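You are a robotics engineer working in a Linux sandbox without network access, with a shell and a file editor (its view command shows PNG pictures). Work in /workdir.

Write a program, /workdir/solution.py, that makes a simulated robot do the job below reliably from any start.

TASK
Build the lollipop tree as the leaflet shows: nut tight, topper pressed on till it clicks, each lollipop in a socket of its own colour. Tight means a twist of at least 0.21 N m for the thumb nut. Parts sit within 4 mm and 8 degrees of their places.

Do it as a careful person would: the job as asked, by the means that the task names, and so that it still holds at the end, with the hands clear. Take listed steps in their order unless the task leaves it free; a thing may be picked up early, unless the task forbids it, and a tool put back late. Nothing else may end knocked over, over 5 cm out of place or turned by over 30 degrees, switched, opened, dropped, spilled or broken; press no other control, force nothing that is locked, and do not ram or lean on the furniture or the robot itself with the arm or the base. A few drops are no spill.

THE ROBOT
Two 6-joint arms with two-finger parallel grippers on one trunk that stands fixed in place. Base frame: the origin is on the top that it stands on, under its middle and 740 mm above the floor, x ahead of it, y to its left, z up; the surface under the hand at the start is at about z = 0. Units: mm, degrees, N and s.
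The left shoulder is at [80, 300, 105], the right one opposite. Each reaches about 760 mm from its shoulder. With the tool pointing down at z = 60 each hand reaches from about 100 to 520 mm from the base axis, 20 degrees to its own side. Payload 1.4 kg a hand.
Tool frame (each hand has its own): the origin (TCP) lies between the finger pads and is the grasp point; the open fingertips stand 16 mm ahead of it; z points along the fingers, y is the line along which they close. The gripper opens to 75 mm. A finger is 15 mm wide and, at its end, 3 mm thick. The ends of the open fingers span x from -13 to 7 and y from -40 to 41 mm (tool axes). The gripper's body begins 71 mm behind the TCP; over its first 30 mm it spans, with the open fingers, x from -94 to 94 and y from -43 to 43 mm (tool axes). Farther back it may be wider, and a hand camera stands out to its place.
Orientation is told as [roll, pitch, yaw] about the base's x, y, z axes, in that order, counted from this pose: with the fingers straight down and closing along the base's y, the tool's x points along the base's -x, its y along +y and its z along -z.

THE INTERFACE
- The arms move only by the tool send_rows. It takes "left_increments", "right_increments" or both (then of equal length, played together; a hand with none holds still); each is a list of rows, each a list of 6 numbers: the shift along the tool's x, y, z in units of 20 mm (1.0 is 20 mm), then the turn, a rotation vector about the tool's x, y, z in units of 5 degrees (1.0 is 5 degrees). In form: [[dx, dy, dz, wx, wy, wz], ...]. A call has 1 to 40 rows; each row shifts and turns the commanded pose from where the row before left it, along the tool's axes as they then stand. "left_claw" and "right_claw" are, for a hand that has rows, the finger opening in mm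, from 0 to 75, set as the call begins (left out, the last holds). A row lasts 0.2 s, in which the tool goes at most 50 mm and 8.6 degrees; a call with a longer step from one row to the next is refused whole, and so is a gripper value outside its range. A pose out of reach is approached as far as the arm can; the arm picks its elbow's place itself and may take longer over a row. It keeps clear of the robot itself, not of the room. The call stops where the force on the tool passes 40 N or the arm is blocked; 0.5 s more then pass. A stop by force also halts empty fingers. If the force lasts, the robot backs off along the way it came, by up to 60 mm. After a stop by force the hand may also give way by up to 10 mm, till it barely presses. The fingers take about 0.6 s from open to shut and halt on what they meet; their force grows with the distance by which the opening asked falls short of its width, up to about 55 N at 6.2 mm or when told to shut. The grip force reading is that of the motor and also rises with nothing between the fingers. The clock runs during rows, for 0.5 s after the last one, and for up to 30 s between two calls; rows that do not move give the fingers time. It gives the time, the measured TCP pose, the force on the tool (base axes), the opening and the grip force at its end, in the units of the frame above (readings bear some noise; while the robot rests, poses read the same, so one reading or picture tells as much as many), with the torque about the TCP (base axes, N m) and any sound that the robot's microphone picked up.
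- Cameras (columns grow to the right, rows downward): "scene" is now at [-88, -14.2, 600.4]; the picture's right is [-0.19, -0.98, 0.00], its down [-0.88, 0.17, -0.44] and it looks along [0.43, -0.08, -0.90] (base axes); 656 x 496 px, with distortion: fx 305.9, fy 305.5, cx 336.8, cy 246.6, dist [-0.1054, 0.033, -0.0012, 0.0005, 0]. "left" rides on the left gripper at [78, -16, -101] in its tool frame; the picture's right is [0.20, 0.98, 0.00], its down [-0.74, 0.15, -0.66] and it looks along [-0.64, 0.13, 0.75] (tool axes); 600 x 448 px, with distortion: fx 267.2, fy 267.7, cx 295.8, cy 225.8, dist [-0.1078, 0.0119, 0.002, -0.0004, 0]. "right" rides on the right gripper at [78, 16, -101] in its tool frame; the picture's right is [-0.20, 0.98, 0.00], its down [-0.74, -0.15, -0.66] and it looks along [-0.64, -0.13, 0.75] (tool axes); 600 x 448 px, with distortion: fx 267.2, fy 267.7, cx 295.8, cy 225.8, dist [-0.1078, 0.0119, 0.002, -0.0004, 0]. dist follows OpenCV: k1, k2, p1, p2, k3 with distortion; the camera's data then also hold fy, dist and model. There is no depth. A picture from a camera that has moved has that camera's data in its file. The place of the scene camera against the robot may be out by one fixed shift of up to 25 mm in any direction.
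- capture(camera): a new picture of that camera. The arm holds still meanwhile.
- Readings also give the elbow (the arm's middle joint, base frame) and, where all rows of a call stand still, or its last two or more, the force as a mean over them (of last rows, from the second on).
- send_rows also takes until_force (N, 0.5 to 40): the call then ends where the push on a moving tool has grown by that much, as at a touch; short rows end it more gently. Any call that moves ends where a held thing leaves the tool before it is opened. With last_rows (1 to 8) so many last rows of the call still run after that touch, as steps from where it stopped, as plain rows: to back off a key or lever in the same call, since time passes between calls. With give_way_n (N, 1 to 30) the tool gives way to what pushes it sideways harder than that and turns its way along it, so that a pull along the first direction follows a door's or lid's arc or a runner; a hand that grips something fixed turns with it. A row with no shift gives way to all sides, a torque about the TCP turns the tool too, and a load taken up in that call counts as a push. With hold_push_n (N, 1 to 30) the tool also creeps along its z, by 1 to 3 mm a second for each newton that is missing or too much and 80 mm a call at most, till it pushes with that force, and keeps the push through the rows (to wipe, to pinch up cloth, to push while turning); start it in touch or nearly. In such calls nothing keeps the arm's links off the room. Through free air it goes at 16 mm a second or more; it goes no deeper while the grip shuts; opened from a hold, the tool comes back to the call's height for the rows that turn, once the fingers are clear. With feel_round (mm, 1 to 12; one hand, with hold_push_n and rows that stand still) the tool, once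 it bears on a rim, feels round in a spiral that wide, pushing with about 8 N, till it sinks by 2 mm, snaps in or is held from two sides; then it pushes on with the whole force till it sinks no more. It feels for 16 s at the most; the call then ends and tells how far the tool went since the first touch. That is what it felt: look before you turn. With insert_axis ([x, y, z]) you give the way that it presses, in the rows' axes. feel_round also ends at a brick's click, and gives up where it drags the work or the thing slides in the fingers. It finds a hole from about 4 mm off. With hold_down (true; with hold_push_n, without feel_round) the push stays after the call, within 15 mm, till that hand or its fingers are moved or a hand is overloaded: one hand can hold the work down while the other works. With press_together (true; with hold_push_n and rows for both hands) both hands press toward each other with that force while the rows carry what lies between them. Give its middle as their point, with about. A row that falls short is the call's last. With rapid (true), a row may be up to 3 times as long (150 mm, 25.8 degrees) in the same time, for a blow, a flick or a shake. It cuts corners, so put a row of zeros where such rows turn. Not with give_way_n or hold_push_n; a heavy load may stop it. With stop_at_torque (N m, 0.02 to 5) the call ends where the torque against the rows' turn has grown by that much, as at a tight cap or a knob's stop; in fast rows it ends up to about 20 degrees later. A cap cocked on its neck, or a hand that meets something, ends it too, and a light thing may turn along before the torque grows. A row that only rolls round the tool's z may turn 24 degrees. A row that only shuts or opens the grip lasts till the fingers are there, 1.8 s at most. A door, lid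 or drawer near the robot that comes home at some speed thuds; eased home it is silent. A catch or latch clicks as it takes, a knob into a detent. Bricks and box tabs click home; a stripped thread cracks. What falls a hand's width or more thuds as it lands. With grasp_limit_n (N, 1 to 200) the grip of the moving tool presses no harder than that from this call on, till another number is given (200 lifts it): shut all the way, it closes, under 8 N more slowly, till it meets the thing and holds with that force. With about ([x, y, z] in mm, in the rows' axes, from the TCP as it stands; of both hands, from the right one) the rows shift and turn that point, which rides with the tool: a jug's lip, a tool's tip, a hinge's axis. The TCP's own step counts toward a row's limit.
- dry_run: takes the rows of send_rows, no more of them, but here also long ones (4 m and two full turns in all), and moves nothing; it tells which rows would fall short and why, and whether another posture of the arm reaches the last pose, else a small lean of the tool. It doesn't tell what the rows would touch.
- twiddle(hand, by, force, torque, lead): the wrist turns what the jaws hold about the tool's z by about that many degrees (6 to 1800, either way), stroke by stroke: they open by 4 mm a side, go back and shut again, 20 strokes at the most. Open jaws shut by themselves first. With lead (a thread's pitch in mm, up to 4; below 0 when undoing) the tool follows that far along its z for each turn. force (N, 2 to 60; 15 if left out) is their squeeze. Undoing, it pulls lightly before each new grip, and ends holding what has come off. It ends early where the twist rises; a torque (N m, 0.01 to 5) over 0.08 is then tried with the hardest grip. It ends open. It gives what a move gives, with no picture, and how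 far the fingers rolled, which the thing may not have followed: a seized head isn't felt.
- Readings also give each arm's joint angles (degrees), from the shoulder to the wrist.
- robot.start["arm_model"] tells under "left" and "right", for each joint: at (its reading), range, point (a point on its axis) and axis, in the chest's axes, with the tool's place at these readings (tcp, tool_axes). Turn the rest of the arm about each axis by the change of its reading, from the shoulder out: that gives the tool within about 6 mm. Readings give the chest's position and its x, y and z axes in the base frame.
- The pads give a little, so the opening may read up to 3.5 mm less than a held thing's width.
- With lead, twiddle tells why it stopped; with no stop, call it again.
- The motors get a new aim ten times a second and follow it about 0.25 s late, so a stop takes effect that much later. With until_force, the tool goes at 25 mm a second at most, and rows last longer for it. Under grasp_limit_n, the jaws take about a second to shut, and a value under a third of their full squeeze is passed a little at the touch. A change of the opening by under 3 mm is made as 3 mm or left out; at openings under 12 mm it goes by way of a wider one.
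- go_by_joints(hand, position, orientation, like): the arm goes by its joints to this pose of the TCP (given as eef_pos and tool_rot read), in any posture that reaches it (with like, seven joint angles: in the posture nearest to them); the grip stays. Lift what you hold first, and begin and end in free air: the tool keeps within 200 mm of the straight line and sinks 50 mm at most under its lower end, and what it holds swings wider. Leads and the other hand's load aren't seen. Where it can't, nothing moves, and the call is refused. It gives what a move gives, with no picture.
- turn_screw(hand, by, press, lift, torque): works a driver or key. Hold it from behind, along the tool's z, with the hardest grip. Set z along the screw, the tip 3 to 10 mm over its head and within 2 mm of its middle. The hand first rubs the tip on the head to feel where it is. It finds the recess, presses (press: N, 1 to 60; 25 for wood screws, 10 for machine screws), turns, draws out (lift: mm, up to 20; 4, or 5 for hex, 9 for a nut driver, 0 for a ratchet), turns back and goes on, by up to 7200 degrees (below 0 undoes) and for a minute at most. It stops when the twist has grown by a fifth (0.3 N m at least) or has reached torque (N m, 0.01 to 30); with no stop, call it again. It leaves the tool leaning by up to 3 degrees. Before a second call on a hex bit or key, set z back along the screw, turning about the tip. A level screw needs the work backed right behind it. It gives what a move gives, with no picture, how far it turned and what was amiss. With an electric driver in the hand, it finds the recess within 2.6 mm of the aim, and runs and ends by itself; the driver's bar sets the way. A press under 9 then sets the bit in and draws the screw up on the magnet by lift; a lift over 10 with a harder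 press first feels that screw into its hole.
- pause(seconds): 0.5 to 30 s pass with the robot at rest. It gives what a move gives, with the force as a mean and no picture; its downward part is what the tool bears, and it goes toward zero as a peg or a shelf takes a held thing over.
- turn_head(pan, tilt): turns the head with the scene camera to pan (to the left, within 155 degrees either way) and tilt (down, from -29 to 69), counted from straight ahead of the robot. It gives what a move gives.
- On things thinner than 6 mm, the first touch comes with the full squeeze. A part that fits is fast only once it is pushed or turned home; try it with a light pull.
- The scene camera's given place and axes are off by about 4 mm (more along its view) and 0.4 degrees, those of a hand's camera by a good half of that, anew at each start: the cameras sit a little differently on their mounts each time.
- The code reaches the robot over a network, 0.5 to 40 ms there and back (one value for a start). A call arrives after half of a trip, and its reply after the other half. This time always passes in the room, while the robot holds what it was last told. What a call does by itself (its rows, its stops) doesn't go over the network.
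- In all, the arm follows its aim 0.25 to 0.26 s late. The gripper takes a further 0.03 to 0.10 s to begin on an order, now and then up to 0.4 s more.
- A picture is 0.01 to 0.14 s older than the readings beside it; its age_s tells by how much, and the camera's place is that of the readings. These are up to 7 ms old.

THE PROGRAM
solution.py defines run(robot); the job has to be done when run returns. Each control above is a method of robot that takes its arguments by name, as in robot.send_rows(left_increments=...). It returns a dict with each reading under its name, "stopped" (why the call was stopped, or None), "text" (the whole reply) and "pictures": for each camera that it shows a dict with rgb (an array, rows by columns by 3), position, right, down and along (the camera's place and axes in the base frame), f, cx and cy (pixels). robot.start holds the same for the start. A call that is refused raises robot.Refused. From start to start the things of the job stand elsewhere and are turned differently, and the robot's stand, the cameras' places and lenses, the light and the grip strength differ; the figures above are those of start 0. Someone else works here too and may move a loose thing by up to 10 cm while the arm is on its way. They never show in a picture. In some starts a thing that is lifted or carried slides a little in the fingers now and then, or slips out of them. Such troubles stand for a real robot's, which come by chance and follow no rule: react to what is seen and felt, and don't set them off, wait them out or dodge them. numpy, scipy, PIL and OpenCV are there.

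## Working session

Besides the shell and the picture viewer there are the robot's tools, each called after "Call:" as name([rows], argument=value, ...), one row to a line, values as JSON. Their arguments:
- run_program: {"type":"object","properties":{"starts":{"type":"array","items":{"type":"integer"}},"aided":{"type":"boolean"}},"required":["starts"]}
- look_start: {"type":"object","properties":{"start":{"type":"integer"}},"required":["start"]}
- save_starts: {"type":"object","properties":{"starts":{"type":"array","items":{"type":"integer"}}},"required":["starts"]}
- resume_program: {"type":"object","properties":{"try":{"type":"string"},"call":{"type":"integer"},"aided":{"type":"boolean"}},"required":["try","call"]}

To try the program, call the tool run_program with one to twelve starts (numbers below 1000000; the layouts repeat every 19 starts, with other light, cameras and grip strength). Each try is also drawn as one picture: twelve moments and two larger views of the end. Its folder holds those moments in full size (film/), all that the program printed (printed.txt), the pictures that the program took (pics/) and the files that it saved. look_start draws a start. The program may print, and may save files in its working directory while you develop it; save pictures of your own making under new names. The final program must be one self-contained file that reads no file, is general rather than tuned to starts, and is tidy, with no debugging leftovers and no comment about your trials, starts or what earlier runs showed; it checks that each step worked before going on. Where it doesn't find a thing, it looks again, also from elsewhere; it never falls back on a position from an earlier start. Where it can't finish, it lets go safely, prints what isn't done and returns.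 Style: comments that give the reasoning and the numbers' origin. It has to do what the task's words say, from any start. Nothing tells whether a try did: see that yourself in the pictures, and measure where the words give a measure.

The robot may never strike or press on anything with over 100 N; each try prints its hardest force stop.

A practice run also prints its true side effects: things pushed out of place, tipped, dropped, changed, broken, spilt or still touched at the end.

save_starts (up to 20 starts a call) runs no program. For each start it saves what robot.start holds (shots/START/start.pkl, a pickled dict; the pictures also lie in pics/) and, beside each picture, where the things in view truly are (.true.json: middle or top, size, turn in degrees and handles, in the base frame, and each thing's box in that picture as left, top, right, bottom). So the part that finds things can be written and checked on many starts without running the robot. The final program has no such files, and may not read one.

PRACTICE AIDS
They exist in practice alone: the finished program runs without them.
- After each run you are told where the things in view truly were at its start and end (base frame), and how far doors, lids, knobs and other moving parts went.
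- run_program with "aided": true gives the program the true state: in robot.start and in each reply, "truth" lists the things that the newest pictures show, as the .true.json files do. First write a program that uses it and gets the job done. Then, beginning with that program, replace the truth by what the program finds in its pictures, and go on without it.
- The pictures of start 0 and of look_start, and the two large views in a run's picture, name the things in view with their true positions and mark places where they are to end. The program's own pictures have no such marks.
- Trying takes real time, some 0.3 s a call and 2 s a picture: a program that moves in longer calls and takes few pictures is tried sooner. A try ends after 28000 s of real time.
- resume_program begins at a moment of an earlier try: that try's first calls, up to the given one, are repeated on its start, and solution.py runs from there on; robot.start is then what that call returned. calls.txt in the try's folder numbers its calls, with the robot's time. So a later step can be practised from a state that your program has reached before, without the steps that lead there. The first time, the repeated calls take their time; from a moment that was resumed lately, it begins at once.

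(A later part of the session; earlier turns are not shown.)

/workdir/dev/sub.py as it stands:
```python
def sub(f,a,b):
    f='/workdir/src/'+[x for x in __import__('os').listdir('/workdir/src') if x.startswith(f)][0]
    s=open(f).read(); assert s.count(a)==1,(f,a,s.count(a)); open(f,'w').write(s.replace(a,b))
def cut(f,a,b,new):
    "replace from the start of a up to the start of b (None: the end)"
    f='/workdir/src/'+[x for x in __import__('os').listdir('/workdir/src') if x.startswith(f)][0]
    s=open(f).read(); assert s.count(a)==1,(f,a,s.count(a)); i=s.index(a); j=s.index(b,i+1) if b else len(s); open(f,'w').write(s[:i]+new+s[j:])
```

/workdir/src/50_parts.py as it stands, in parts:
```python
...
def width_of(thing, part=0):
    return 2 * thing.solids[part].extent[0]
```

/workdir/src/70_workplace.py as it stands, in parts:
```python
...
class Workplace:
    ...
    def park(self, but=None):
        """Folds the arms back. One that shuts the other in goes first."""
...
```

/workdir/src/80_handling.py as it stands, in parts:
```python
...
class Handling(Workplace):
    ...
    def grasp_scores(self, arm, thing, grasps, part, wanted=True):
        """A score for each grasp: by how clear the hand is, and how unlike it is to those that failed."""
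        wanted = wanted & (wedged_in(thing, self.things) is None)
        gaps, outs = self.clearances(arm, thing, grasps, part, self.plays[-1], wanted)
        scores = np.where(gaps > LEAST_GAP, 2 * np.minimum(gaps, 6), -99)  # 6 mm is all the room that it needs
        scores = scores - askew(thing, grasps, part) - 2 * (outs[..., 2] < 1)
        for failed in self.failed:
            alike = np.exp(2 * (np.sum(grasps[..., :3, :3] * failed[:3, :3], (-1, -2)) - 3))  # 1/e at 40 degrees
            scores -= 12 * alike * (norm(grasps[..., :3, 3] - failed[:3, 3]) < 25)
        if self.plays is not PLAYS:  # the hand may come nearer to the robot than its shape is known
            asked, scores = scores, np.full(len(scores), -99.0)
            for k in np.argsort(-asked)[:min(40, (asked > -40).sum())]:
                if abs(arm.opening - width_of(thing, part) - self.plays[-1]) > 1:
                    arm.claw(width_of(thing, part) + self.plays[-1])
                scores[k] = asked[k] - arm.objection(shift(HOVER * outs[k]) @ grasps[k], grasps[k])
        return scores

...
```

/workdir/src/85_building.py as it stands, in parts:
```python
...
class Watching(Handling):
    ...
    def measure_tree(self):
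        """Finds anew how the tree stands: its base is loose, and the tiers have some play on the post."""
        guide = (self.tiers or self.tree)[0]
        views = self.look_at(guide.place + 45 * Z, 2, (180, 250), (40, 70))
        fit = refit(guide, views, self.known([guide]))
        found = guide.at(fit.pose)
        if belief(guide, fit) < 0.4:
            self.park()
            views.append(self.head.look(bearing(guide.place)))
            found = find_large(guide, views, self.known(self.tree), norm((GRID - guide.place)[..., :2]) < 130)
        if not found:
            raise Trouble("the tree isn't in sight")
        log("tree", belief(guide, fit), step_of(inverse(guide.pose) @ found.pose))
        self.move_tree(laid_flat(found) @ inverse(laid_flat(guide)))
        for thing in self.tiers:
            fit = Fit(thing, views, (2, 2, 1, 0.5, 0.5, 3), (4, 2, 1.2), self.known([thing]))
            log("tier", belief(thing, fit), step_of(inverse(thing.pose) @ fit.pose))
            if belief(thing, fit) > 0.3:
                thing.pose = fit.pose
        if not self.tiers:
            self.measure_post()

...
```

```bash
cd /workdir; cat > /tmp/e4.py <<'E'
exec(open('/workdir/dev/sub.py').read())
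sub('80','''                if abs(arm.opening - width_of(thing, part) - self.plays[-1]) > 1:
''','''                self.park()
                if abs(arm.opening - width_of(thing, part) - self.plays[-1]) > 1:
''')
E
python /tmp/e4.py; sed -n 190,272p src/65_finding.py; grep -h " held " runs/061_*/log.txt | awk '{print $3}' | sort -n | awk '{a[NR]=$1} END {print NR, a[int(NR*.01)],a[int(NR*.03)],a[int(NR*.1)],a[int(NR*.25)],a[int(NR*.5)]}'; for d in runs/061_*; do echo $d $(grep -h " held " $d/log.txt | awk '$3<0.4{print $3}' | tr '\n' ' '); done; ls runs/061_start152/ck_9* runs/061_start152/ck_12[89]*
```

```text
def band_scores(thing, views, others, directions):
    """From 0 to 1, how well the white band round the ball lies square to each direction."""
    radius, sums, total = thing.solids[0].skin, 0, 20.0
    for view in views:
        normals = DIRECTIONS[::6][DIRECTIONS[::6] @ unit(view.eye - thing.place) > 0.3]
        points = thing.place + radius * normals
        shown = view.sees(points) & ~hidden(points, view, others)
        pale = 1 - likeness(tint(view.colours(points[shown])), thing.colour)
        band = np.clip((0.21 - np.abs(directions @ normals[shown].T)) / 0.1 + 0.5, 0, 1)  # it is 0.42 radii wide
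        sums, total = sums + band @ pale, total + band.sum(1)
    return sums / total


def side_scores(thing, view, others, swings, width):
    """How well the stalk shows if it is swung about the line of sight by each of these angles, and at how many points.

    It is even along its length and has edges, of any kind, on both sides; they are read this far to
    either side. Its upper end may lie up to 2 mm beside the ball's middle, which isn't known better.
    """
    along = np.linspace(thing.solids[0].skin + 3, length_of(thing) - 1, 24)[:, None]
    distances = np.array([solid.distance(Z * along + 30 * X) for solid in thing.solids[1:]])
    radius = 30 - distances.min(0)[:, None]
    white = np.array([solid.colour == "white" for solid in thing.solids[1:]])[distances.argmin(0)]
    shown, sight = ~hidden(thing.place + thing.axis * along, view, others), unit(thing.place - view.eye)
    axes = Rotation.from_rotvec(sight * swings[:, None], degrees=True).apply(thing.axis)[:, None]
    across, beside = unit(np.cross(sight, axes)), np.arange(-2, 3.0)[:, None]
    middles = thing.place + axes * along + across * (1 - along / length_of(thing)) * beside[..., None, None]
    sides = [np.clip(norm(np.log((view.colours(middles + side * across * (radius - width)) + 6)
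                                 / (view.colours(middles + side * across * (radius + width)) + 6))) / 0.3, 0, 1)
             for side in (-1, 1)]
    rgb = view.colours(middles)
    even = 1 / (1 + (norm(np.diff(np.log(rgb + 6), axis=-2, prepend=np.log(rgb[..., :1, :] + 6))) / 0.3) ** 2)
    pale = np.clip(2 - np.hypot(tint(rgb)[0] - 0.08, tint(rgb)[1] - 0.14) / 0.25, 0, 1)  # the table tints it
    look = np.where(white, even * pale, likeness(tint(rgb), thing.colour))
    scores = ((np.minimum(*sides) + np.mean(sides, 0)) / 2 * look * shown * view.sees(middles)).sum(-1)
    return (scores - 0.3 * beside**2).max(0), (shown & view.sees(thing.place + thing.axis * along)).sum()


def fit_stalk(thing, views, others, grip=0 * Y):
    """How sure, and in what pose, the views show a lollipop or the topper whose ball is known to a few millimetres.

    On the tree a white stalk shows against white, lighter or darker. So the ball is placed by its
    colour, and the stalk is then swung about it till both its sides lie on edges. The band is too
    coarse to measure by, but keeps the stalk off the edges of other things. What the views leave
    open stays as it was known; in a hand, the stalk hardly swings toward the line of the grip.
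    """
    loose = 3 if len(views) > 1 else 1.5  # one view tells the ball's distance badly
    fit = Fit(Thing("ball", thing.solids[:1], thing.pose), views, (loose, loose, loose, 1, 1, 1), (6, 2.5, 1.2), others)
    thing, known, best_band = thing.at(shift(fit.pose[:3, 3] - thing.place) @ thing.pose), thing.axis, 0
    for step, n, width in ((2.0, 40, 1.2), (0.8, 12, 1.2), (0.2, 9, 0.6)):  # degrees, steps to either side, mm
        turns = step * (np.indices((2 * n + 1,) * 2).reshape(2, -1).T - n) @ np.array(square_to(thing.axis))
        directions, sides, points = Rotation.from_rotvec(turns, degrees=True).apply(thing.axis), 0, 0
        for view in views:
            flat = np.cross(unit(thing.place - view.eye), np.r_[[thing.axis], directions])
            swings = angle(flat[0], flat[1:]) * np.sign(directions @ flat[0])
            tried = np.linspace(swings.min(), swings.max(), 6 * n + 1)
            scores, count = side_scores(thing, view, others, tried, width)
            sides = sides + np.interp(swings, tried, ndimage.maximum_filter1d(scores, 3 if step > 1 else 1))
            points += count
        bands = band_scores(thing, views, others, directions)
        best_band = max(best_band, bands.max())
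        evidence = sides + 60 * np.minimum(bands - best_band + 0.04, 0)  # counted in points of the stalk
        scores = (evidence - 0.8 * np.log1p((angle(directions, known) / 2) ** 2)
                  - np.log1p(((directions - known) @ grip / 0.04) ** 2))
        weights = np.maximum(scores - scores.max() + 0.5, 0) * (angle(directions, directions[scores.argmax()]) < 2)
        thing.pose = frame(thing.place, weights @ directions, thing.pose[:3, 0])
    return min(fit.quality / 0.7, 1.3 * evidence[scores.argmax()] / max(points, 12)), thing.pose


def refit(thing, views, others, reaches=(5, 2.5, 1.2)):
    """Fits a thing from near its pose, held to the table if it rests on that."""
    if not rests(thing):
        fit = Fit(thing, views, (4, 4, 2, 3, 3, 5), reaches, others)
        if not rests(thing.at(fit.pose)):
            return fit
        thing = thing.at(fit.pose)
    return Fit(thing.at(laid_flat(thing)), views, RESTING, reaches, others)


def belief(thing, fit):
    """From 0 to 1. A ball alone doesn't make a lollipop, nor a white disc a tier."""
873 0.26 0.33 0.46 0.57 0.7
runs/061_start133 0.11 0.24 0.35 0.34 0.32 0.35 0.39 0.27 0.36
runs/061_start152 0.32 0.29 0.37 0.35 0.23 0.27 0.26 0.29 0.29 0.29
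runs/061_start26 0.28 0.25
runs/061_start28 0.39 0.21 0.28 0.37
runs/061_start30 0.39
runs/061_start31 0.33 0.33 0.33
runs/061_start35 0.26 0.39 0.36 0.27 0.29
runs/061_start36 0.36 0.39
runs/061_start39 0.26
runs/061_start42 0.2 0.39 0.35 0.29 0.32
runs/061_start51 0.32 0.34 0.37
runs/061_start56 0.25 0.39
runs/061_start152/ck_1281_over.pkl
runs/061_start152/ck_1287_over.pkl
runs/061_start152/ck_904_over.pkl
runs/061_start152/ck_908_over.pkl
runs/061_start152/ck_913_lollipop.pkl
runs/061_start152/ck_952_over.pkl
runs/061_start152/ck_958_over.pkl
runs/061_start152/ck_964_over.pkl
runs/061_start152/ck_969_lollipop.pkl
runs/061_start152/ck_97_shortsleeve.pkl
```

```bash
cd /workdir && ls && ls dev dev/old src && cat dev/resume.txt; wc -l src/*.py; cat dev/final.py dev/build.sh
```

```text
dev
pics
runs
shots
solution.py
src
start0
dev:
build.sh
calls.py
det.py
dims.py
dry.py
e1.py
e10.py
e11.py
e12.py
e13.py
e14.py
e15.py
e16.py
e17.py
e18.py
e19.py
e2.py
e3.py
e4.py
e5.py
e6.py
e7.py
e8.py
e9.py
exp_survey.py
final.py
full.py
hook.py
lib.py
lint.py
mock.py
mont.py
old
probe.py
probe2.py
rest.py
resume.txt
sub.py

dev/old:
80_twist.py
80_with_draw.py
ba2.py
ba3.py
ba_sift.py
base0.py
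base1.py
calib_try.py
geo.py
joint.py
joint2.py
kin.py
ortho.py
sol_031.py
src_030
src_031
src_036
src_050
src_051
src_060
src_061

src:
00_head.py
10_geometry.py
20_shapes.py
30_arm.py
40_camera.py
50_parts.py
60_fitting.py
65_finding.py
68_calibration.py
70_workplace.py
75_planning.py
80_handling.py
85_building.py
90_job.py
061_start39/ck_183_smalltier.pkl
    25 src/00_head.py
   192 src/10_geometry.py
   153 src/20_shapes.py
   345 src/30_arm.py
   116 src/40_camera.py
    86 src/50_parts.py
   168 src/60_fitting.py
   386 src/65_finding.py
   142 src/68_calibration.py
   227 src/70_workplace.py
   169 src/75_planning.py
   346 src/80_handling.py
   354 src/85_building.py
   162 src/90_job.py
  2871 total
"""src -> final solution (without the dev-only lines)"""
import glob,re,sys,ast
s=''.join(open(f).read() for f in sorted(glob.glob('/workdir/src/*.py')))
out=[l for l in s.split('\n') if not re.match(r'\s*(log|ck|dump)\(',l)]
s='\n'.join(out).replace('def main(robot):','def run(robot):')
ast.parse(s); assert not re.search(r'\b(_tb|tru|ck|dump)\b|[^.]\blog\((?!red|green)',s)
open(sys.argv[1] if len(sys.argv)>1 else '/workdir/solution.py','w').write(s); print(len(out),'lines')
#!/bin/bash
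# build.sh [dev files...]
cd /workdir; cat src/*.py > solution.py; for f in "$@"; do cat dev/$f >> solution.py; done; python -c "import ast;ast.parse(open('solution.py').read())" && wc -l solution.py
```

```bash
cd /workdir && rm dev/resume.txt && cp -r src dev/old/src_069 && python dev/final.py && python dev/lint.py solution.py; cat src/00_head.py src/30_arm.py
```

```text
2841 lines
unused def run
attr only stored []
long lines Counter()
"""Builds the lollipop tree.

The leaflet's order: on the base's post go the short sleeve, the large tier, the long sleeve and the
small tier. The thumb nut is screwed down on them, the topper is pressed onto the stud, and then each
lollipop goes into a socket of its colour, the lower tier first.

The readings are some millimetres and degrees off, and a stick has about a millimetre of play. So the
program first looks over the table with all three cameras, and works out the arms' and cameras' errors
from what those pictures share. From then on it keeps a map of all things as simple solids. Each grasp
and each way is planned clear of that map; each part is looked at again before it is taken, in the
hand, and in its seat; and a step that fails is tried again after a new look.

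Lengths are in mm and angles in degrees. A pose is a 4 x 4 matrix, in the base frame unless told otherwise.
"""

import re
from itertools import combinations, product

import cv2
import numpy as np
from scipy import ndimage
from scipy.sparse import csr_matrix
from scipy.spatial.transform import Rotation

cv2.setNumThreads(1)


# ----------------------------------------------------------------------------------------------
# Moving an arm
# ----------------------------------------------------------------------------------------------

class Trouble(Exception):
    """A step can't go on as it is."""


class NoWay(Trouble):
    """An arm is shut in, or its goal is."""


class Barred(Trouble):
    """The controller stopped a hand short of the robot's own body; nothing was touched."""


# About how far the hand goes (mm) for one degree of each joint.
LEVERS = np.array([8.0, 8, 7, 4.5, 3.5, 2.2])
# N m for each radian by which a joint is kept from its aim, as its readings show when it presses.
STIFFNESS = np.array([80.0, 80, 80, 10, 10, 10])


def spare(q, caution=1.0):
    """Degrees left before the nearest joint limit; -99 where there is no such posture.

    The elbow and the swing stay further from their ends, and the wrist 90 mm off the base's axis:
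    near those, two joints do the same, and the controller might pick another posture than the one meant.
    """
    left = np.minimum(q - JOINT_LOW, JOINT_HIGH - q) - caution * np.array([0, 0, 11, 0, 10, 0])
    out = chain(q * [0, 1, 1, 1, 1, 1], 1)[4][..., 0, 3] - arm_foot(1)[0]
    return np.where(out > 90, left.min(-1), -99.0)


BARRED = "the controller keeps the arm from going there"


class Arm:
    """One arm. Poses are true ones; joint angles q are those that the motors read."""

    def __init__(self, robot, name):
        self.robot, self.name, self.side = robot, name, 1 if name == "left" else -1
        self.forget()
        self.partner = None  # the other arm
        self.yaw_way = 0.0
        self.girth = 0.0  # added to the links' radii once they have touched something
        self.load, self.width = None, 0.0  # the thing held, posed in the tool frame, and its width between the pads
        self.way_back = None  # while the hand is in a tight place: the pose and opening with which it came in
        self.q = backward(read_pose(robot.start, name), self.side)
        self.note(robot.start)
        self.aim = self.read

    def correct(self, errors):
        """Takes the truth less what is given: for the joints, the camera's pose, the foot's place and lean."""
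        self.zeros, self.mount = errors[:6], errors[6:12]
        self.stand = shift(arm_foot(self.side)) @ pose_of(np.r_[errors[12:], 0]) @ shift(-arm_foot(self.side))
        self.foot = arm_foot(self.side) + errors[12:15] * [1, 1, 0]

    def forget(self):
        self.correct(np.zeros(17))
        self.doubt = 0.07  # error per mm of reach: 4 degrees, until the errors are known

    def note(self, reply):
        self.reply, self.read = reply, read_pose(reply, self.name)
        q = backward(self.read, self.side)
        if abs(q[0] - self.q[0]) > 0.2:
            self.yaw_way = np.sign(q[0] - self.q[0])
        self.q, self.opening = q, reply[self.name + "_opening"]
        self.force, self.torque = (np.array(reply[self.name + key]) for key in ("_wrist_force", "_wrist_torque"))

    def hang(self, q):
        """What sag and the base joint's play add to the read angles."""
        return sag(q, self.side) - [YAW_PLAY * self.yaw_way, 0, 0, 0, 0, 0]

    def tool(self, q):
        return self.stand @ forward(q + self.zeros + self.hang(q), self.side)

    @property
    def pose(self):
        return self.tool(self.q)

    @property
    def held(self):
        """The held thing, posed in the base frame."""
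        return self.load.at(self.pose @ self.load.pose)

    def joints(self, poses):
        q = backward(inverse(self.stand) @ poses, self.side) - self.zeros
        return q - self.hang(q)

    def balls(self, q, hand):
        middles, radii = arm_balls(q + self.zeros + self.hang(q), self.side, hand)
        radii[:-len(hand)] += self.girth
        return carry(self.stand, middles), radii + self.doubt * norm(middles - self.foot)

    def links(self):
        """The arm up to its wrist, as a thing that hides others."""
        middles, radii = arm_balls(self.q, self.side, np.zeros((0, 4)))
        return Thing("links", [rod(self.foot, self.foot + 190 * Z, 45), *map(ball, middles, 0.9 * radii)], np.eye(4))

    def as_seen(self):
        middles, radii = self.balls(self.q, hand_balls(self.opening, self.side))
        return Thing("arm", list(map(ball, middles, radii)), np.eye(4), name=self.name)

    def as_thing(self, q=None):
        """The arm in a few balls, with room to spare."""
        middles, radii = self.balls(self.q if q is None else q, hand_balls(self.opening, self.side))
        kept = []
        for middle, radius in zip(middles, np.maximum(radii, 25)):
            if all(norm(middle - other) > 25 for other, _ in kept):
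                kept.append((middle, radius + 22))  # the controller halts an arm that far from the other
        return Thing("arm", [ball(*one) for one in kept], np.eye(4))

    def rows(self, aims):
        steps = inverse(np.concatenate([self.aim[None], aims[:-1]])) @ aims
        return {self.name + "_increments": [(step_of(s) / [20, 20, 20, 5, 5, 5]).tolist() for s in steps]}

    def objection(self, hover, pose):
        """Asks the controller about going straight from hover to pose, with the fingers as they are.

        It gives what that costs in a grasp's score: nothing, all, or a little where already the way
        to hover is barred, which leaves the rest untold.
        """
        q = np.r_[np.linspace(self.q, self.joints(hover), 30), [self.joints(pose)]]
        try:
            short = re.search(r"\(row (\d+)", self.robot.dry_run(**self.rows(forward(q, self.side)))["text"])
        except self.robot.Refused:
            return 10
        return 0 if not short else 99 if int(short[1]) >= 30 else 10

    def play(self, aims, claw=None):
        """Sends the commanded pose through these aims; tells why it was stopped, if it was."""
        for first in range(0, len(aims), 40):
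            part = np.array(aims[first:first + 40])
            call = self.rows(part)
            if claw is not None:
                call[self.name + "_claw"] = float(np.clip(claw, 0, 75))
            try:
                self.note(self.robot.send_rows(**call))
            except self.robot.Refused as refusal:
                raise Trouble(f"a move was refused: {refusal}")
            stopped = self.reply["stopped"] or (BARRED if "out of reach" in self.reply["text"] else None)
            self.aim = self.read if stopped else part[-1]
            if self.reply["stopped"]:  # the robot then sets both commanded poses to the measured ones
                self.partner.note(self.reply)
                self.partner.aim = self.partner.read
            # The pads give 3.5 mm at the most.
            if self.load and (self.opening < max(1, self.width - 6) or "left the tool" in (stopped or "")):
                lost, self.load = self.load, None
                raise Trouble(f"the {lost.name} slipped out of the fingers")
            if "leant" in self.reply["text"]:  # no force is read for a link, so nothing stops it but this
                self.girth = min(self.girth + 6, 12)
                stopped = stopped or "the arm leant on something"
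            if stopped:
                return stopped
        return None

    def claw(self, opening):
        return self.play([self.aim] * 2, opening)

    def sweep(self, stations, speed=1.0):
        """Goes through these joint angles, easing in and out at each so that no corner is cut."""
        aims, a = [], backward(self.aim, self.side)
        for b in stations:
            way = forward(a + (b - a) * np.linspace(0, 1, 101)[:, None], self.side)
            turned = np.degrees(norm(Rotation.from_matrix((inverse(way[:-1]) @ way[1:])[:, :3, :3]).as_rotvec()))
            # Full speed is 40 mm or 7.5 degrees a row, safely under the limits of 50 and 8.6.
            rows = np.r_[0, np.cumsum(np.maximum(norm(np.diff(way[:, :3, 3], axis=0)) / 40, turned / 7.5) + 1e-6)]
            n = int(np.ceil(rows[-1] / speed)) + 3
            pace = np.minimum(1, np.minimum(np.arange(n) + 1, n - np.arange(n)) / 4)
            share = np.interp(np.cumsum(pace) / pace.sum() * rows[-1], rows, np.linspace(0, 1, 101))
            aims += list(forward(a + (b - a) * share[:, None], self.side))
            a = b
        stopped = self.play(aims + aims[-1:])
        if norm((self.aim - self.read)[:3, 3]) > 10:  # in free air the tool rests within 5 mm of its aim
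            self.aim = self.read
        return stopped

    def line(self, pose, mm=12.0, keep_lag=False):
        """Goes straight to a pose. With keep_lag the aim stays as far ahead of the tool as it is."""
        q = self.joints(pose)
        goal = forward(q, self.side) @ (inverse(self.read) @ self.aim if keep_lag else np.eye(4))
        aims = between(self.aim, goal, mm, mm / 3)
        if spare(np.concatenate([[q], backward(aims, self.side)]), 0.1).min() < -2:
            raise Trouble("a straight move leaves the arm's reach")
        stopped = self.play([*aims, goal])
        if stopped is BARRED and norm(self.pose[:3, 3] - pose[:3, 3]) > 4:
            raise Barred(BARRED)
        return None if stopped is BARRED else stopped

    def follow(self, poses):
        """Goes through poses that lie a row apart, as far as the joints' ranges allow."""
        aims = forward(np.clip(self.joints(np.array([*poses, poses[-1]])), JOINT_LOW, JOINT_HIGH), self.side)
        return self.play([*between(self.aim, aims[0], 6, 3), *aims[1:]])

    @property
    def presses(self):
        """Whether the hand presses on something. In free air the joints' friction reads as 6 N at the most."""
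        return norm(self.force) > 8

    def settle(self, pose, point=(0, 0, 0), within=0.6):
        """Takes up the joints' lag, till this point of the tool reads as where the pose puts it.

        That lag then stays in the commanded pose, so that moves from here start without it.
        Tells whether the hand got there without meeting something.
        """
        for tries_left in range(4, -1, -1):
            off = norm(carry(pose, [point]) - carry(self.pose, [point]))[0]
            there = off < within and norm(step_of(inverse(pose) @ self.pose)[3:]) < 1
            if there or not tries_left or self.presses or self.line(pose, 4, True):
                break
        if off > 2.5 and self.presses:
            return False
        self.aim = self.read
        return True

    def back_out(self):
        """Takes the hand straight back out of a tight place, opening it first if it holds nothing."""
        if self.way_back:
            (pose, opening), self.way_back = self.way_back, None
            if not self.load and self.opening < opening - 2:
                self.line(self.pose)  # it stops pressing, so that it doesn't jump as the fingers open
                self.claw(opening)
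            self.line(pose, 8 if self.load else 12)

    def lead(self, q, force, points):
        """By how much each joint's aim has to lead to press with a force (N, base axes) at points.

        The wrist is far softer than the arm, so an aim straight beyond the work would push askew.
        """
        torques = [np.sum(np.cross(points - F[..., :3, 3], force) * F[..., :3, axis], -1)
                   for F, axis in zip(chain(q, self.side), JOINT_AXES)]
        return np.degrees(np.stack(torques, -1) / 1000 / STIFFNESS)

    def press(self, rest, force, point):
        """Presses with a force at a point of the tool, over what it does with the aim rest."""
        q = backward(rest, self.side) + self.lead(self.q, force, carry(self.read, [point])[0])
        aim = forward(np.clip(q, JOINT_LOW, JOINT_HIGH), self.side)
        return self.play([*between(self.aim, aim, 8, 2), aim, aim])


class Space:
    """Where an arm, with this opening and this load, is clear of the table and of these things."""

    TABLE_BONUS = 3.0  # the table's height is known better than any thing's place

    def __init__(self, arm, things, opening=None, load=None):
        self.arm, self.obstacles = arm, Obstacles(things)
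        self.hand = hand_balls(arm.opening if opening is None else opening, arm.side)
        if load is not None:
            self.hand = np.r_[self.hand, load_balls(load)]
        self.barred = []  # postures that the controller wouldn't go through

    def gap(self, q):
        if not len(q):
            return np.zeros(0)
        middles, radii = self.arm.balls(q, self.hand)
        table = (middles[..., 2] - radii).min(1) + self.TABLE_BONUS
        # The controller keeps the camera well off the own upper arm, and lets the fingers come nearer.
        hand = slice(-len(self.hand), None, 4)
        own = norm(middles[:, hand, None] - middles[:, None, :3]) - radii[..., hand, None] - radii[..., None, :3]
        own = np.minimum(own.min((1, 2)) + 15, own[:, 0].min(1) - 26)
        return np.min([self.obstacles.gap(middles, radii), table, own], 0)

    def way_gap(self, ways, wanted=True):
        """The least gap along each way (any array of lists of poses); -99 where the arm can't follow it.

        Near a joint's limit, less of the gap is counted: there the tool can't be steered freely.
        """
        q = self.arm.joints(ways)
        left = spare(q).min(-1)
        gap, good = np.full(left.shape, -99.0), (left > 1.5) & wanted
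        for step in np.moveaxis(q, -2, 0):
            gap[good] = np.minimum(np.where(gap[good] > -99, gap[good], 3 * left[good]), self.gap(step[good]))
            good = good & (gap > -3)
        return gap

    def route(self, goal):
        """Stations from the present posture to the goal: straight, or by two random trees.

        It keeps 14 mm off all things, which covers the arm's lag; where that finds no way, 6.
        """
        ends = np.array([np.clip(self.arm.q, JOINT_LOW, JOINT_HIGH), goal])
        end_gaps, end_spare = self.gap(ends), min(2.0, spare(ends).min() - 0.1)

        def free(a, b, margin):
            q = a + (b - a) * np.linspace(0, 1, 2 + int(norm((b - a) * LEVERS) / 12))[:, None]
            # The ends may lie close to things; the margin grows from what they have.
            wanted = (end_gaps - 1 + 0.08 * norm((q[:, None] - ends) * LEVERS)).min(1)
            for place in self.barred:
                if norm((q - place) * LEVERS).min() < min(160, 0.8 * norm((ends - place) * LEVERS).min()):
                    return False
            return (spare(q) >= end_spare).all() and (self.gap(q) >= np.minimum(margin, wanted)).all()

        if free(*ends, 14):
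            return [goal]
        trees = [[[ends[0]]], [[ends[1]]]]
        for attempt, margin in enumerate([14] * 1200 + [6] * 1200):
            own, other = trees[attempt % 2], trees[1 - attempt % 2]
            toward = own[RNG.integers(len(own))][-1] + RNG.normal(size=6) / LEVERS * RNG.choice([40, 100, 220])
            toward[1] -= RNG.uniform(0, 15)  # a raised shoulder is clear of most things
            branch = min(own, key=lambda path: norm((path[-1] - toward) * LEVERS))
            if not free(branch[-1], toward, margin):
                continue
            own.append(branch + [toward])
            nearest = min(other, key=lambda path: norm((path[-1] - toward) * LEVERS))
            if free(toward, nearest[-1], margin):
                path = (own[-1] + nearest[::-1])[::1 if own is trees[0] else -1]
                stations, i = [], 0
                while i < len(path) - 1:
                    i = next(j for j in range(len(path) - 1, i, -1) if j == i + 1 or free(path[i], path[j], margin))
                    stations.append(path[i])
                return stations
        raise NoWay("no clear way for the arm")

    def go(self, goal):
        """Takes the arm to a posture. Where the controller bars the way, it goes back and round that place."""
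        start, speed = self.arm.q, 0.6 if self.arm.load else 1.0  # the slower pace keeps a load from creeping
        for _ in range(3):
            stopped = self.arm.sweep(self.route(goal), speed)
            if stopped is not BARRED or norm((self.arm.q - goal) * LEVERS) < 40:
                break
            place = self.arm.q
            self.arm.sweep(self.route(start), speed)
            self.barred.append(place)
        if stopped:
            raise Trouble(stopped if stopped is BARRED else "the arm met something on its way")


def load_balls(load):
    """Balls (in the tool frame) that cover a held thing."""
    balls = []
    for solid in load.solids:
        length, r = solid.half[2], solid.extent[0]
        if solid.skin:
            local = [(0, 0, 0, r)]
        elif r < 8:
            local = [(0, 0, z, r) for z in np.linspace(r - length, length - r, 2 + int(length / 4))]
        else:
            local = [(*p, 2) for z in np.linspace(2 - length, length - 2, 1 + int(length / 4))
                     for p in ring(r - 2, z, 6 + int(r / 2))] + [(0, 0, 2 - length, 2)]
        local = np.array(local, float)
        balls.append(np.c_[carry(load.pose @ solid.pose, local[:, :3]), local[:, 3]])
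    return np.concatenate(balls)
```

```bash
cd /workdir && cat src/70_workplace.py src/75_planning.py
```

```text
# ----------------------------------------------------------------------------------------------
# The workplace
# ----------------------------------------------------------------------------------------------

TABLE_HALF = np.array([417, 620])
PARKED = np.array([0, -25, 75, 65, 0, 0.0])  # folded back, with the hand half a metre up


def kit():
    """The loose parts that the leaflet lists."""
    colours = ("red", "yellow") * 4 + ("green", "purple", "orange") * 2
    return [tier("large tier"), tier("small tier"), sleeve("short sleeve"), sleeve("long sleeve"), nut(), topper(),
            *map(lollipop, colours)]


def slab(height):
    return Thing("slab", [block(np.eye(4), (4000, 4000, 2 * height))], np.eye(4))


class Workplace:
    """What is known of the table and of all that is on it."""

    def __init__(self, robot):
        self.arms = [Arm(robot, name) for name in ("left", "right")]
        self.arms[0].partner, self.arms[1].partner = self.arms[::-1]
        self.head = Head(robot, self.arms)
        self.room, self.things = [], []  # what can't move; what lies loose
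        self.tree = []  # the base and the parts that are on it

    def known(self, without=()):
        return [thing for thing in self.room + self.things + self.tree if thing not in without]

    def loose_parts(self):
        return [thing for thing in self.things if thing.kind not in ("leaflet", "rack")]

    def hands(self):
        """The arms and their loads, as things that hide others."""
        return [arm.as_seen() for arm in self.arms] + [arm.held for arm in self.arms if arm.load]

    def space(self, arm, more=()):
        """An arm's room as things stand, with its load and the other arm."""
        return Space(arm, [*self.known(), *more, arm.partner.as_thing()], load=arm.load)

    def travel(self, arm, q):
        """Takes an arm to a posture, over the height of any lying thing that may have been moved."""
        if spare(q, 0.1) < -2:
            raise Trouble("a place is out of the arm's reach")
        arm.way_back = None
        ends = arm.balls(np.array([arm.q, q]), Space(arm, [], load=arm.load).hand)
        lowest = (ends[0][..., 2] - ends[1]).min()
        self.space(arm, [slab(min(35, lowest - 2))] if lowest > 5 else []).go(q)

    def park(self, but=None):
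        """Folds the arms back. One that shuts the other in goes first."""
        for arm in self.arms:
            if arm is not but and np.abs(arm.q - PARKED).max() > 5:
                try:
                    self.travel(arm, PARKED)
                except NoWay:
                    self.travel(arm.partner, PARKED)
                    self.travel(arm, PARKED)

    def on_table(self, points, margin=0):
        """Whether points lie on the table, and not under or behind the leaflet."""
        inside = (np.abs(carry(inverse(self.table), points)[..., :2]) < TABLE_HALF - margin).all(-1)
        for thing in self.things:
            if thing.kind == "leaflet":
                local = carry(inverse(thing.pose), points)
                inside &= (local[..., 0] < -8 - margin) | (np.abs(local[..., 1]) > thing.solids[0].half[1] + margin)
        return inside

    def find_furniture(self, views, margin):
        """The table with the walls at its far and left edges, the base and the leaflet."""
        self.things, self.tree = [], [find_large(base(), views, [], norm(GRID - 300 * X) < 400)]
        if not self.tree[0]:
            raise Trouble("the base isn't in sight")
        # The base stands near the table's middle; that tells this table from its neighbour.
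        _, self.table = best_place(from_above(views, ["wood"], 0)[0], TABLE_HALF, yaws=range(-4, 5), rim=40,
                                   allowed=norm(GRID - self.tree[0].place) < 50)
        walls = [block(shift((TABLE_HALF[0] + 500 - margin, 0, 0)), (1000, 4000, 4000)),
                 block(shift((0, TABLE_HALF[1] + 500 - margin, 0)), (4000, 1000, 4000)),
                 block(shift((0, -TABLE_HALF[1] - 650 + margin, 0)), (4000, 1000, 700))]  # the next table's things
        self.room = trunk([arm.foot for arm in self.arms], 12) + [Thing("wall", [wall], self.table) for wall in walls]
        behind = GRID[..., 0] > self.tree[0].place[0] + 80  # beyond the base's rim
        found = find_large(leaflet(), views, self.room, self.on_table(GRID) & behind)
        if not found:
            raise Trouble("the leaflet isn't in sight")
        self.things.append(found)

    def missing(self):
        """The parts of the kit whose place isn't known."""
        parts = kit()
        for thing in self.things + self.tree + [arm.load for arm in self.arms if arm.load]:
            parts = [part for part in parts if part is not next((p for p in parts if p.name == thing.name), None)]
        return parts

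    def find_parts(self, views, allowed=True):
        """Adds those of the missing things that these views show."""
        allowed = allowed & self.on_table(GRID)
        racks = [thing for thing in map(rack, (192, 144)) if all(thing.name != other.name for other in self.things)]
        for thing in [part for part in self.missing() if "tier" in part.kind]:
            found = find_large(thing, views, self.known(), allowed)
            self.things += [turn_by_hole(found, nearest_views(views, found.place, 4))] if found else []
        # Either rack may pass for the other, so the better match goes first.
        for thing in sorted(racks, key=lambda thing: -spot_large(thing, views, self.known(), allowed)[0]):
            found = find_large(thing, views, self.known(), allowed)
            self.things += [found] if found else []
        small = [part for part in self.missing() if "tier" not in part.kind]
        for _, thing in find_small(small, views, self.known(), allowed) if small else []:
            if any(part.name == thing.name for part in self.missing()):
                self.things.append(thing)

    def overview(self, arm, most, more):
        """Hand camera views of an arm's side of the table, from postures that differ in every joint."""
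        views, cells = [snap(arm)], GRID[::10, ::10] + 10 * Z
        cells = cells[self.on_table(cells) & (cells[..., 0] > 0)]
        q = RNG.uniform([-110, -30, 40, 30, -45, -110], [110, 60, 130, 82, 45, 110], (12000, 6))
        cameras = arm.tool(q) @ views[0].mount
        good = np.flatnonzero((spare(q) > 5) & (cameras[:, 2, 2] < -0.65) & (cameras[:, 2, 3] < 400))
        good = good[self.space(arm, more).gap(q[good]) > 15][:700]
        q, cameras = q[good], cameras[good]
        local = carry(inverse(cameras), cells)
        # A cell counts where it is in the picture, near enough and seen from more than 36 degrees up.
        shown = (sample(views[0].free, views[0].lens.pixels(local), False) * np.clip((650 - norm(local)) / 250, 0, 1)
                 * (norm(local) < 1.7 * cameras[:, 2, 3:]))
        own_side, count, chosen = 1 / (1 + np.exp(-arm.side * cells[:, 1] / 80)), np.zeros(len(cells)), []
        while len(chosen) < min(most, len(q)):
            gain = shown @ (own_side * (0.6**count + 0.02)) + 1e-6
            if chosen:
                gain *= np.minimum(1, norm((q[:, None] - q[chosen]) / [75, 45, 45, 38, 45, 105]).min(1))
            chosen.append(gain.argmax())
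            count += shown[chosen[-1]]
        while chosen:
            k = chosen.pop(np.argmin(norm(q[chosen] - arm.q)))
            try:
                self.space(arm, more).go(q[k])
                views.append(snap(arm))
            except Trouble:
                continue
        self.space(arm, more).go(PARKED)
        return views

    def viewpoints(self, arm, points, distances, elevations, more=()):
        """Postures in which an arm's camera has all these points in its picture, with the camera's place at each."""
        n, view = 50000, arm.last_view
        up = np.radians(RNG.uniform(*elevations, n))[:, None]
        ahead = heading(RNG.uniform(0, 360, n)) * np.cos(up) - Z * np.sin(up)
        eyes = np.mean(points, 0) - ahead * RNG.uniform(*distances, (n, 1))
        cameras = frame(eyes, ahead + RNG.normal(size=(n, 3)) * 0.3, RNG.normal(size=(n, 3)))
        q = arm.joints(cameras @ inverse(view.mount))
        free = cv2.erode(unhidden(view.lens, view.mount, arm.opening, 3), np.ones((41, 41)), borderValue=0)
        good = (spare(q) > 4) & sample(free, view.lens.pixels(carry(inverse(cameras), points)), False).all(1)
        q, eyes = q[good][:500], eyes[good][:500]
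        clear = self.space(arm, [slab(35), *more]).gap(q) > 14
        return q[clear], eyes[clear]

    def look_at(self, point, n, distances=(150, 220), elevations=(35, 85), arms=None):
        """Up to n close views of a point from each arm that can get them, from different sides."""
        views, tried = [], []
        for arm in arms or self.arms:
            self.park(but=arm)
            q, eyes = self.viewpoints(arm, [point], distances, elevations)
            for _ in range(min(n, len(q))):
                apart = np.min([angle(eyes - point, eye - point) for eye in tried] + [np.full(len(q), 50)], 0)
                best = (apart - norm((q - arm.q) * LEVERS) / 60).argmax()
                tried.append(eyes[best])
                try:
                    self.travel(arm, q[best])
                    views.append(snap(arm))
                except Trouble:
                    continue
        return views

    def survey(self):
        """Looks over the table, calibrates the arms and cameras by what they see, and finds all things."""
        self.head.mount = np.zeros(6)
        for arm in self.arms:
            arm.forget()
        views = [self.head.look(pan) for pan in (40, -40, 0)]
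        # The head's camera may be out by 25 mm. Till the things are known, the arms keep above a
        # lollipop that stands in its rack, and wide of the post and the leaflet.
        self.find_furniture(views, 25)
        unknown = [slab(100), Thing("post", [rod(0 * Z, 160 * Z, 50)], self.tree[0].pose),
                   Thing("leaflet", [block(turn(1, 22) @ shift((80, 0, 160)), (210, 490, 330))], self.things[0].pose)]
        for arm in self.arms:
            views += self.overview(arm, 12, unknown)
        calibration = Calibration(self.arms, self.head, views)
        calibration.by_spots()
        for reaches in ((8, 5, 3, 2), (3, 1.5)):
            self.find_furniture(views, 5)
            self.find_parts(views)
            miss = calibration.by_things(self.tree + self.loose_parts(), reaches)
        if miss > 1:  # px; a true outline is found to a third of that
            raise Trouble("the cameras' pictures don't agree with one another")

    def gone(self, thing, views):
        """Whether these views have a clear sight of a thing's place, and it isn't there."""
        views = [view for view in nearest_views(views, middle_of(thing), 4) if view.scale(thing.place) > 0.45]
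        fit = refit(thing, views, self.known([thing]), (4, 2))
        return fit.count.sum() >= 25 and max(belief(thing, fit), fit.quality * ("tier" not in thing.kind)) < 0.2

    def update(self, views):
        """Takes things that have gone off the map, and enters those that the views show."""
        if views:
            gone = [thing for thing in self.things if thing.kind != "leaflet" and self.gone(thing, views)]
            self.things = [thing for thing in self.things if thing not in gone]
            self.find_parts(views, np.any([view.sees(GRID) for view in views], 0))
            # No search goes after a rack, so the arms keep clear of its old place till they know a new one.
            self.things += [t for t in gone if t.kind == "rack" and all(t.name != other.name for other in self.things)]

    def search(self, near=None):
        """Looks for the missing things: round a point, then on the tree, then over the whole table."""
        if near is not None:
            views = []
            for arm in sorted(self.arms, key=lambda arm: norm(arm.foot - near)):
                views += self.look_at(near, 3, (240, 330), (50, 85), [arm]) if len(views) < 3 else []
            self.update(views)
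        if self.missing() and len(self.tree) > 2:  # it may have fallen onto a tier
            self.update(self.look_at(self.tree[0].place + 90 * Z, 3, (220, 290), (30, 70)))
        if self.missing():
            self.park()
            views = [self.head.look(pan) for pan in (40, -40, 0)]
            for arm in self.arms:
                views += self.overview(arm, 7, [slab(100)])
            self.update(views)


# ----------------------------------------------------------------------------------------------
# Choosing how to hold a thing
# ----------------------------------------------------------------------------------------------

TURNS = turn(2, np.arange(0, 360, 10.0))
FLIP = turn(0, 180)
LEAST_GAP = 1.5  # the hand's balls are that much too large in places
HOVER = 62  # from this height a thing is looked at, and to this it is lifted: it clears a rack's hole
LIFTS = np.array([0, 18, 40, HOVER])
TILTS = (-30, -20, -12, 12, 20, 26, 32)  # upright, the hand's body would be over the hole, in the post's way
BODY, STICK = 0, -1  # the solids by which a thing may be taken


def hold(thing, slant):
    """A thing's pose in the tool frame, with its axis slanting by this angle from the fingers to the camera."""
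    if thing.kind in STALKED:  # a lollipop's head lies 13 mm over the table, and the tips stay 3.5 mm over it
        return shift((-2.5, 0, 6 if thing.kind == "lollipop" else 3)) @ turn(1, slant)
    # The tips reach 13 mm down a sleeve, and to 2.5 mm over the table or the tier's disc.
    floor = max(HEIGHTS[thing.kind] - 13, 6 if "tier" in thing.kind else 2.5)
    tilt = np.radians(180 - slant)
    return shift((-1, 0, 10)) @ turn(1, slant) @ shift(-(floor + 5.5 * np.cos(tilt) + 4 * abs(np.sin(tilt))) * Z)


def holds(thing):
    """The holds in which a thing can be fitted, and what each costs (as mm of gap).

    A stick has to point to the camera's side, to be seen, and the nearer it lies to the fingers'
    line, the less of its tip's place is lost when the ball turns in the pads. The steepest holds
    on a ring serve for one that has fallen over.
    """
    if thing.kind in STALKED:
        slants = np.array([48, 53, 58, 64, 71])
        return np.array([hold(thing, slant) for slant in slants]), np.abs(slants - 54) / 6
    tilts = np.array(TILTS + (-52, -42, 42, 52) * (thing.kind in RINGS))
    return np.array([hold(thing, 180 - tilt) for tilt in tilts]), np.abs(tilts) / 12 + 5 * (np.abs(tilts) > 40)


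def stances(thing):
    """The thing's pose, with a round one's x turned downward; a ring also end for end."""
    if "tier" in thing.kind:
        return thing.pose[None]
    pose = frame(thing.place, thing.axis, X if abs(thing.axis[2]) > 0.9 else -Z)
    return np.array([pose, end_for_end(thing.at(pose))] if thing.kind in RINGS else [pose])


def end_for_end(thing):
    return thing.pose @ shift(HEIGHTS[thing.kind] * Z) @ FLIP


def handles(thing):
    return (BODY, STICK) if thing.kind == "lollipop" else (BODY,)


def racked(thing):
    return thing.kind == "lollipop" and thing.axis[2] < -0.85


def wedged_in(thing, others):
    """The rack in whose wood a lollipop's stick is wedged, or None. A free stick is within 3 mm of a hole's middle."""
    for other in others if thing.kind == "lollipop" and thing.axis[2] < -0.5 else ():
        if other.kind == "rack" and other.distance(end_of(thing)) < -1:
            entry = thing.place + thing.axis * (RACK_TOP - thing.place[2]) / thing.axis[2]
            from_end = carry(inverse(other.pose), [entry])[0] + other.solids[0].half[0] * X
            return other if norm(from_end[:2] % RACK_CELL - RACK_CELL / 2) > 7.5 else None
    return None


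OVER_BALL = shift(80 * Z)  # from a rack's top to above the lollipop that stands in it


def prying_ways(thing, rack):
    """For each grasp on a wedged stick, the poses of a hand that rolls over its tips on the rack.

    The ball lies just beside the fingers' edge, like a nail's head on the claw. The stick tips only
    along the grain, so the roll goes that way, toward the rack's middle. At 72 degrees its end is out.
    """
    def to_rack(poses):
        return RACK_TOP - carry(poses, TIP_CORNERS)[..., 2].min(-1, keepdims=True)

    held = shift(20 * X) @ turn(1, [-28, -31, -34, -37])
    grasps = (stances(thing)[0] @ TURNS @ inverse(held)[:, None]).reshape(-1, 4, 4)
    grasps = grasps @ shift(to_rack(grasps) / np.minimum(grasps[:, 2, 2:3], -0.3) * Z)
    along = rack.pose[:3, 0] * np.sign((rack.place - thing.place) @ rack.pose[:3, 0])
    hinges = frame(carry(grasps, TIP_CORNERS)[:, 0], Z, along)
    rolls = turn(1, np.linspace(0, 72 + np.degrees(np.arcsin(thing.axis @ along)), 15))
    ways = hinges[:, None] @ rolls @ (inverse(hinges) @ grasps)[:, None]
    return shift(to_rack(ways) * Z) @ ways


def approaches(grasps, out):
    """For any array of grasp poses, the poses by which the hand comes to each and leaves it."""
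    return shift(LIFTS[:, None] * out[..., None, :]) @ grasps[..., None, :, :]


def rest_of(thing, part):
    """What the fingers have to miss on the thing that they take by this part."""
    solids = thing.solids[:STICK] if part == STICK else thing.solids[1 if thing.kind in STALKED else 2:]
    return [Thing("rest", solids, thing.pose)] if solids else []


def fitting_grasps(thing, poses):
    """For any array of a thing's poses, the tool's in each hold and at each turn about its axis."""
    return poses[..., None, None, :, :] @ TURNS @ inverse(holds(thing)[0])[:, None]


def any_grasps(thing, part):
    """All the ways to take a thing that will do for laying it down elsewhere."""
    pose = stances(thing)[0]
    if part == STICK:  # the tips reach 4 mm past it
        held = np.array([shift((-1, 0, 11.5)) @ turn(1, slant) @ shift(-along * Z)
                         for slant in (-130, -110, -90, -70, -50, 50, 70, 90, 110, 130) for along in (33, 44, 55, 66)])
        return (pose @ TURNS @ inverse(held)[:, None]).reshape(-1, 4, 4)
    grasps = [fitting_grasps(thing, pose)]
    if racked(thing):
        held = np.array([hold(thing, slant) for slant in (-70, -50, -25, 0, 25)])
        grasps.append(pose @ TURNS @ inverse(held)[:, None])
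    elif thing.kind in RINGS:  # the hand may lean sideways a little, if it stays higher for its lower finger
        held = np.concatenate([shift(3.5 * Z) @ turn(0, roll) @ holds(thing)[0] for roll in (-8, 8)])
        grasps.append(pose @ TURNS @ inverse(held)[:, None])
    elif thing.kind in STALKED:  # a ball is the same from all sides; a finger that leans sideways can't reach as deep
        held = np.array([shift((0, 0, 3.5 * (roll != 0))) @ hold(thing, 180 - tilt) @ turn(0, roll)
                         for tilt in range(-60, 46, 15) for roll in (-24, -12, 0, 12, 24)])
        grasps.append(shift(thing.place) @ turn(2, bearing(thing.axis)) @ TURNS @ inverse(held)[:, None])
    return np.concatenate(grasps).reshape(-1, 4, 4)


def askew(thing, grasps, part):
    """What grasps cost whose pads don't bear squarely on a ring, or on the band round a lying ball."""
    if racked(thing):
        return 0
    return 20 * np.abs(grasps[..., 2, 1]) + 6 * np.abs(grasps[..., :3, 1] @ thing.axis) + 7 * (part == STICK)


class Goal:
    """Where a thing belongs: its pose on a part of the tree, and from what height over that it begins.

    A part on the post may be let go a little early, to slide the rest, where the post's top would
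    meet the hand. mark is the solid on the same part by which a stalk's end is lined up.
    """

    def __init__(self, thing, parent, pose, start, slides=(0,), mark=None):
        self.thing, self.parent, self.pose = thing, parent, pose
        self.start, self.slides, self.mark = start, slides, mark

    @property
    def seat(self):
        return self.parent.pose @ self.pose

    @property
    def out(self):
        return self.seat[:3, 2] * (-1 if self.thing.kind in STALKED else 1)

    def at(self, height):
        return shift(np.asarray(height, float)[..., None] * self.out) @ self.seat

    def height_of(self, thing):
        return (thing.place - self.seat[:3, 3]) @ self.out

    def rate(self, space, held, turns=TURNS):
        """For each hold and each turn about the thing's axis, a score (-99 if it won't do) and the slide."""
        scores, slides = np.full((len(held), len(turns)), -99.0), np.zeros((len(held), len(turns)))
        for slide in self.slides:
            heights = np.linspace(slide, self.start + 8, 2 + int((self.start + 8 - slide) / 22))
            gaps = space.way_gap(self.at(heights) @ (turns @ inverse(held)[:, None])[:, :, None], scores < 0)
            score = np.where(gaps > LEAST_GAP, np.minimum(gaps, 12) + (40 - slide) / 5, -99)
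            slides[score > scores], scores = slide, np.maximum(score, scores)
        return scores, slides
```

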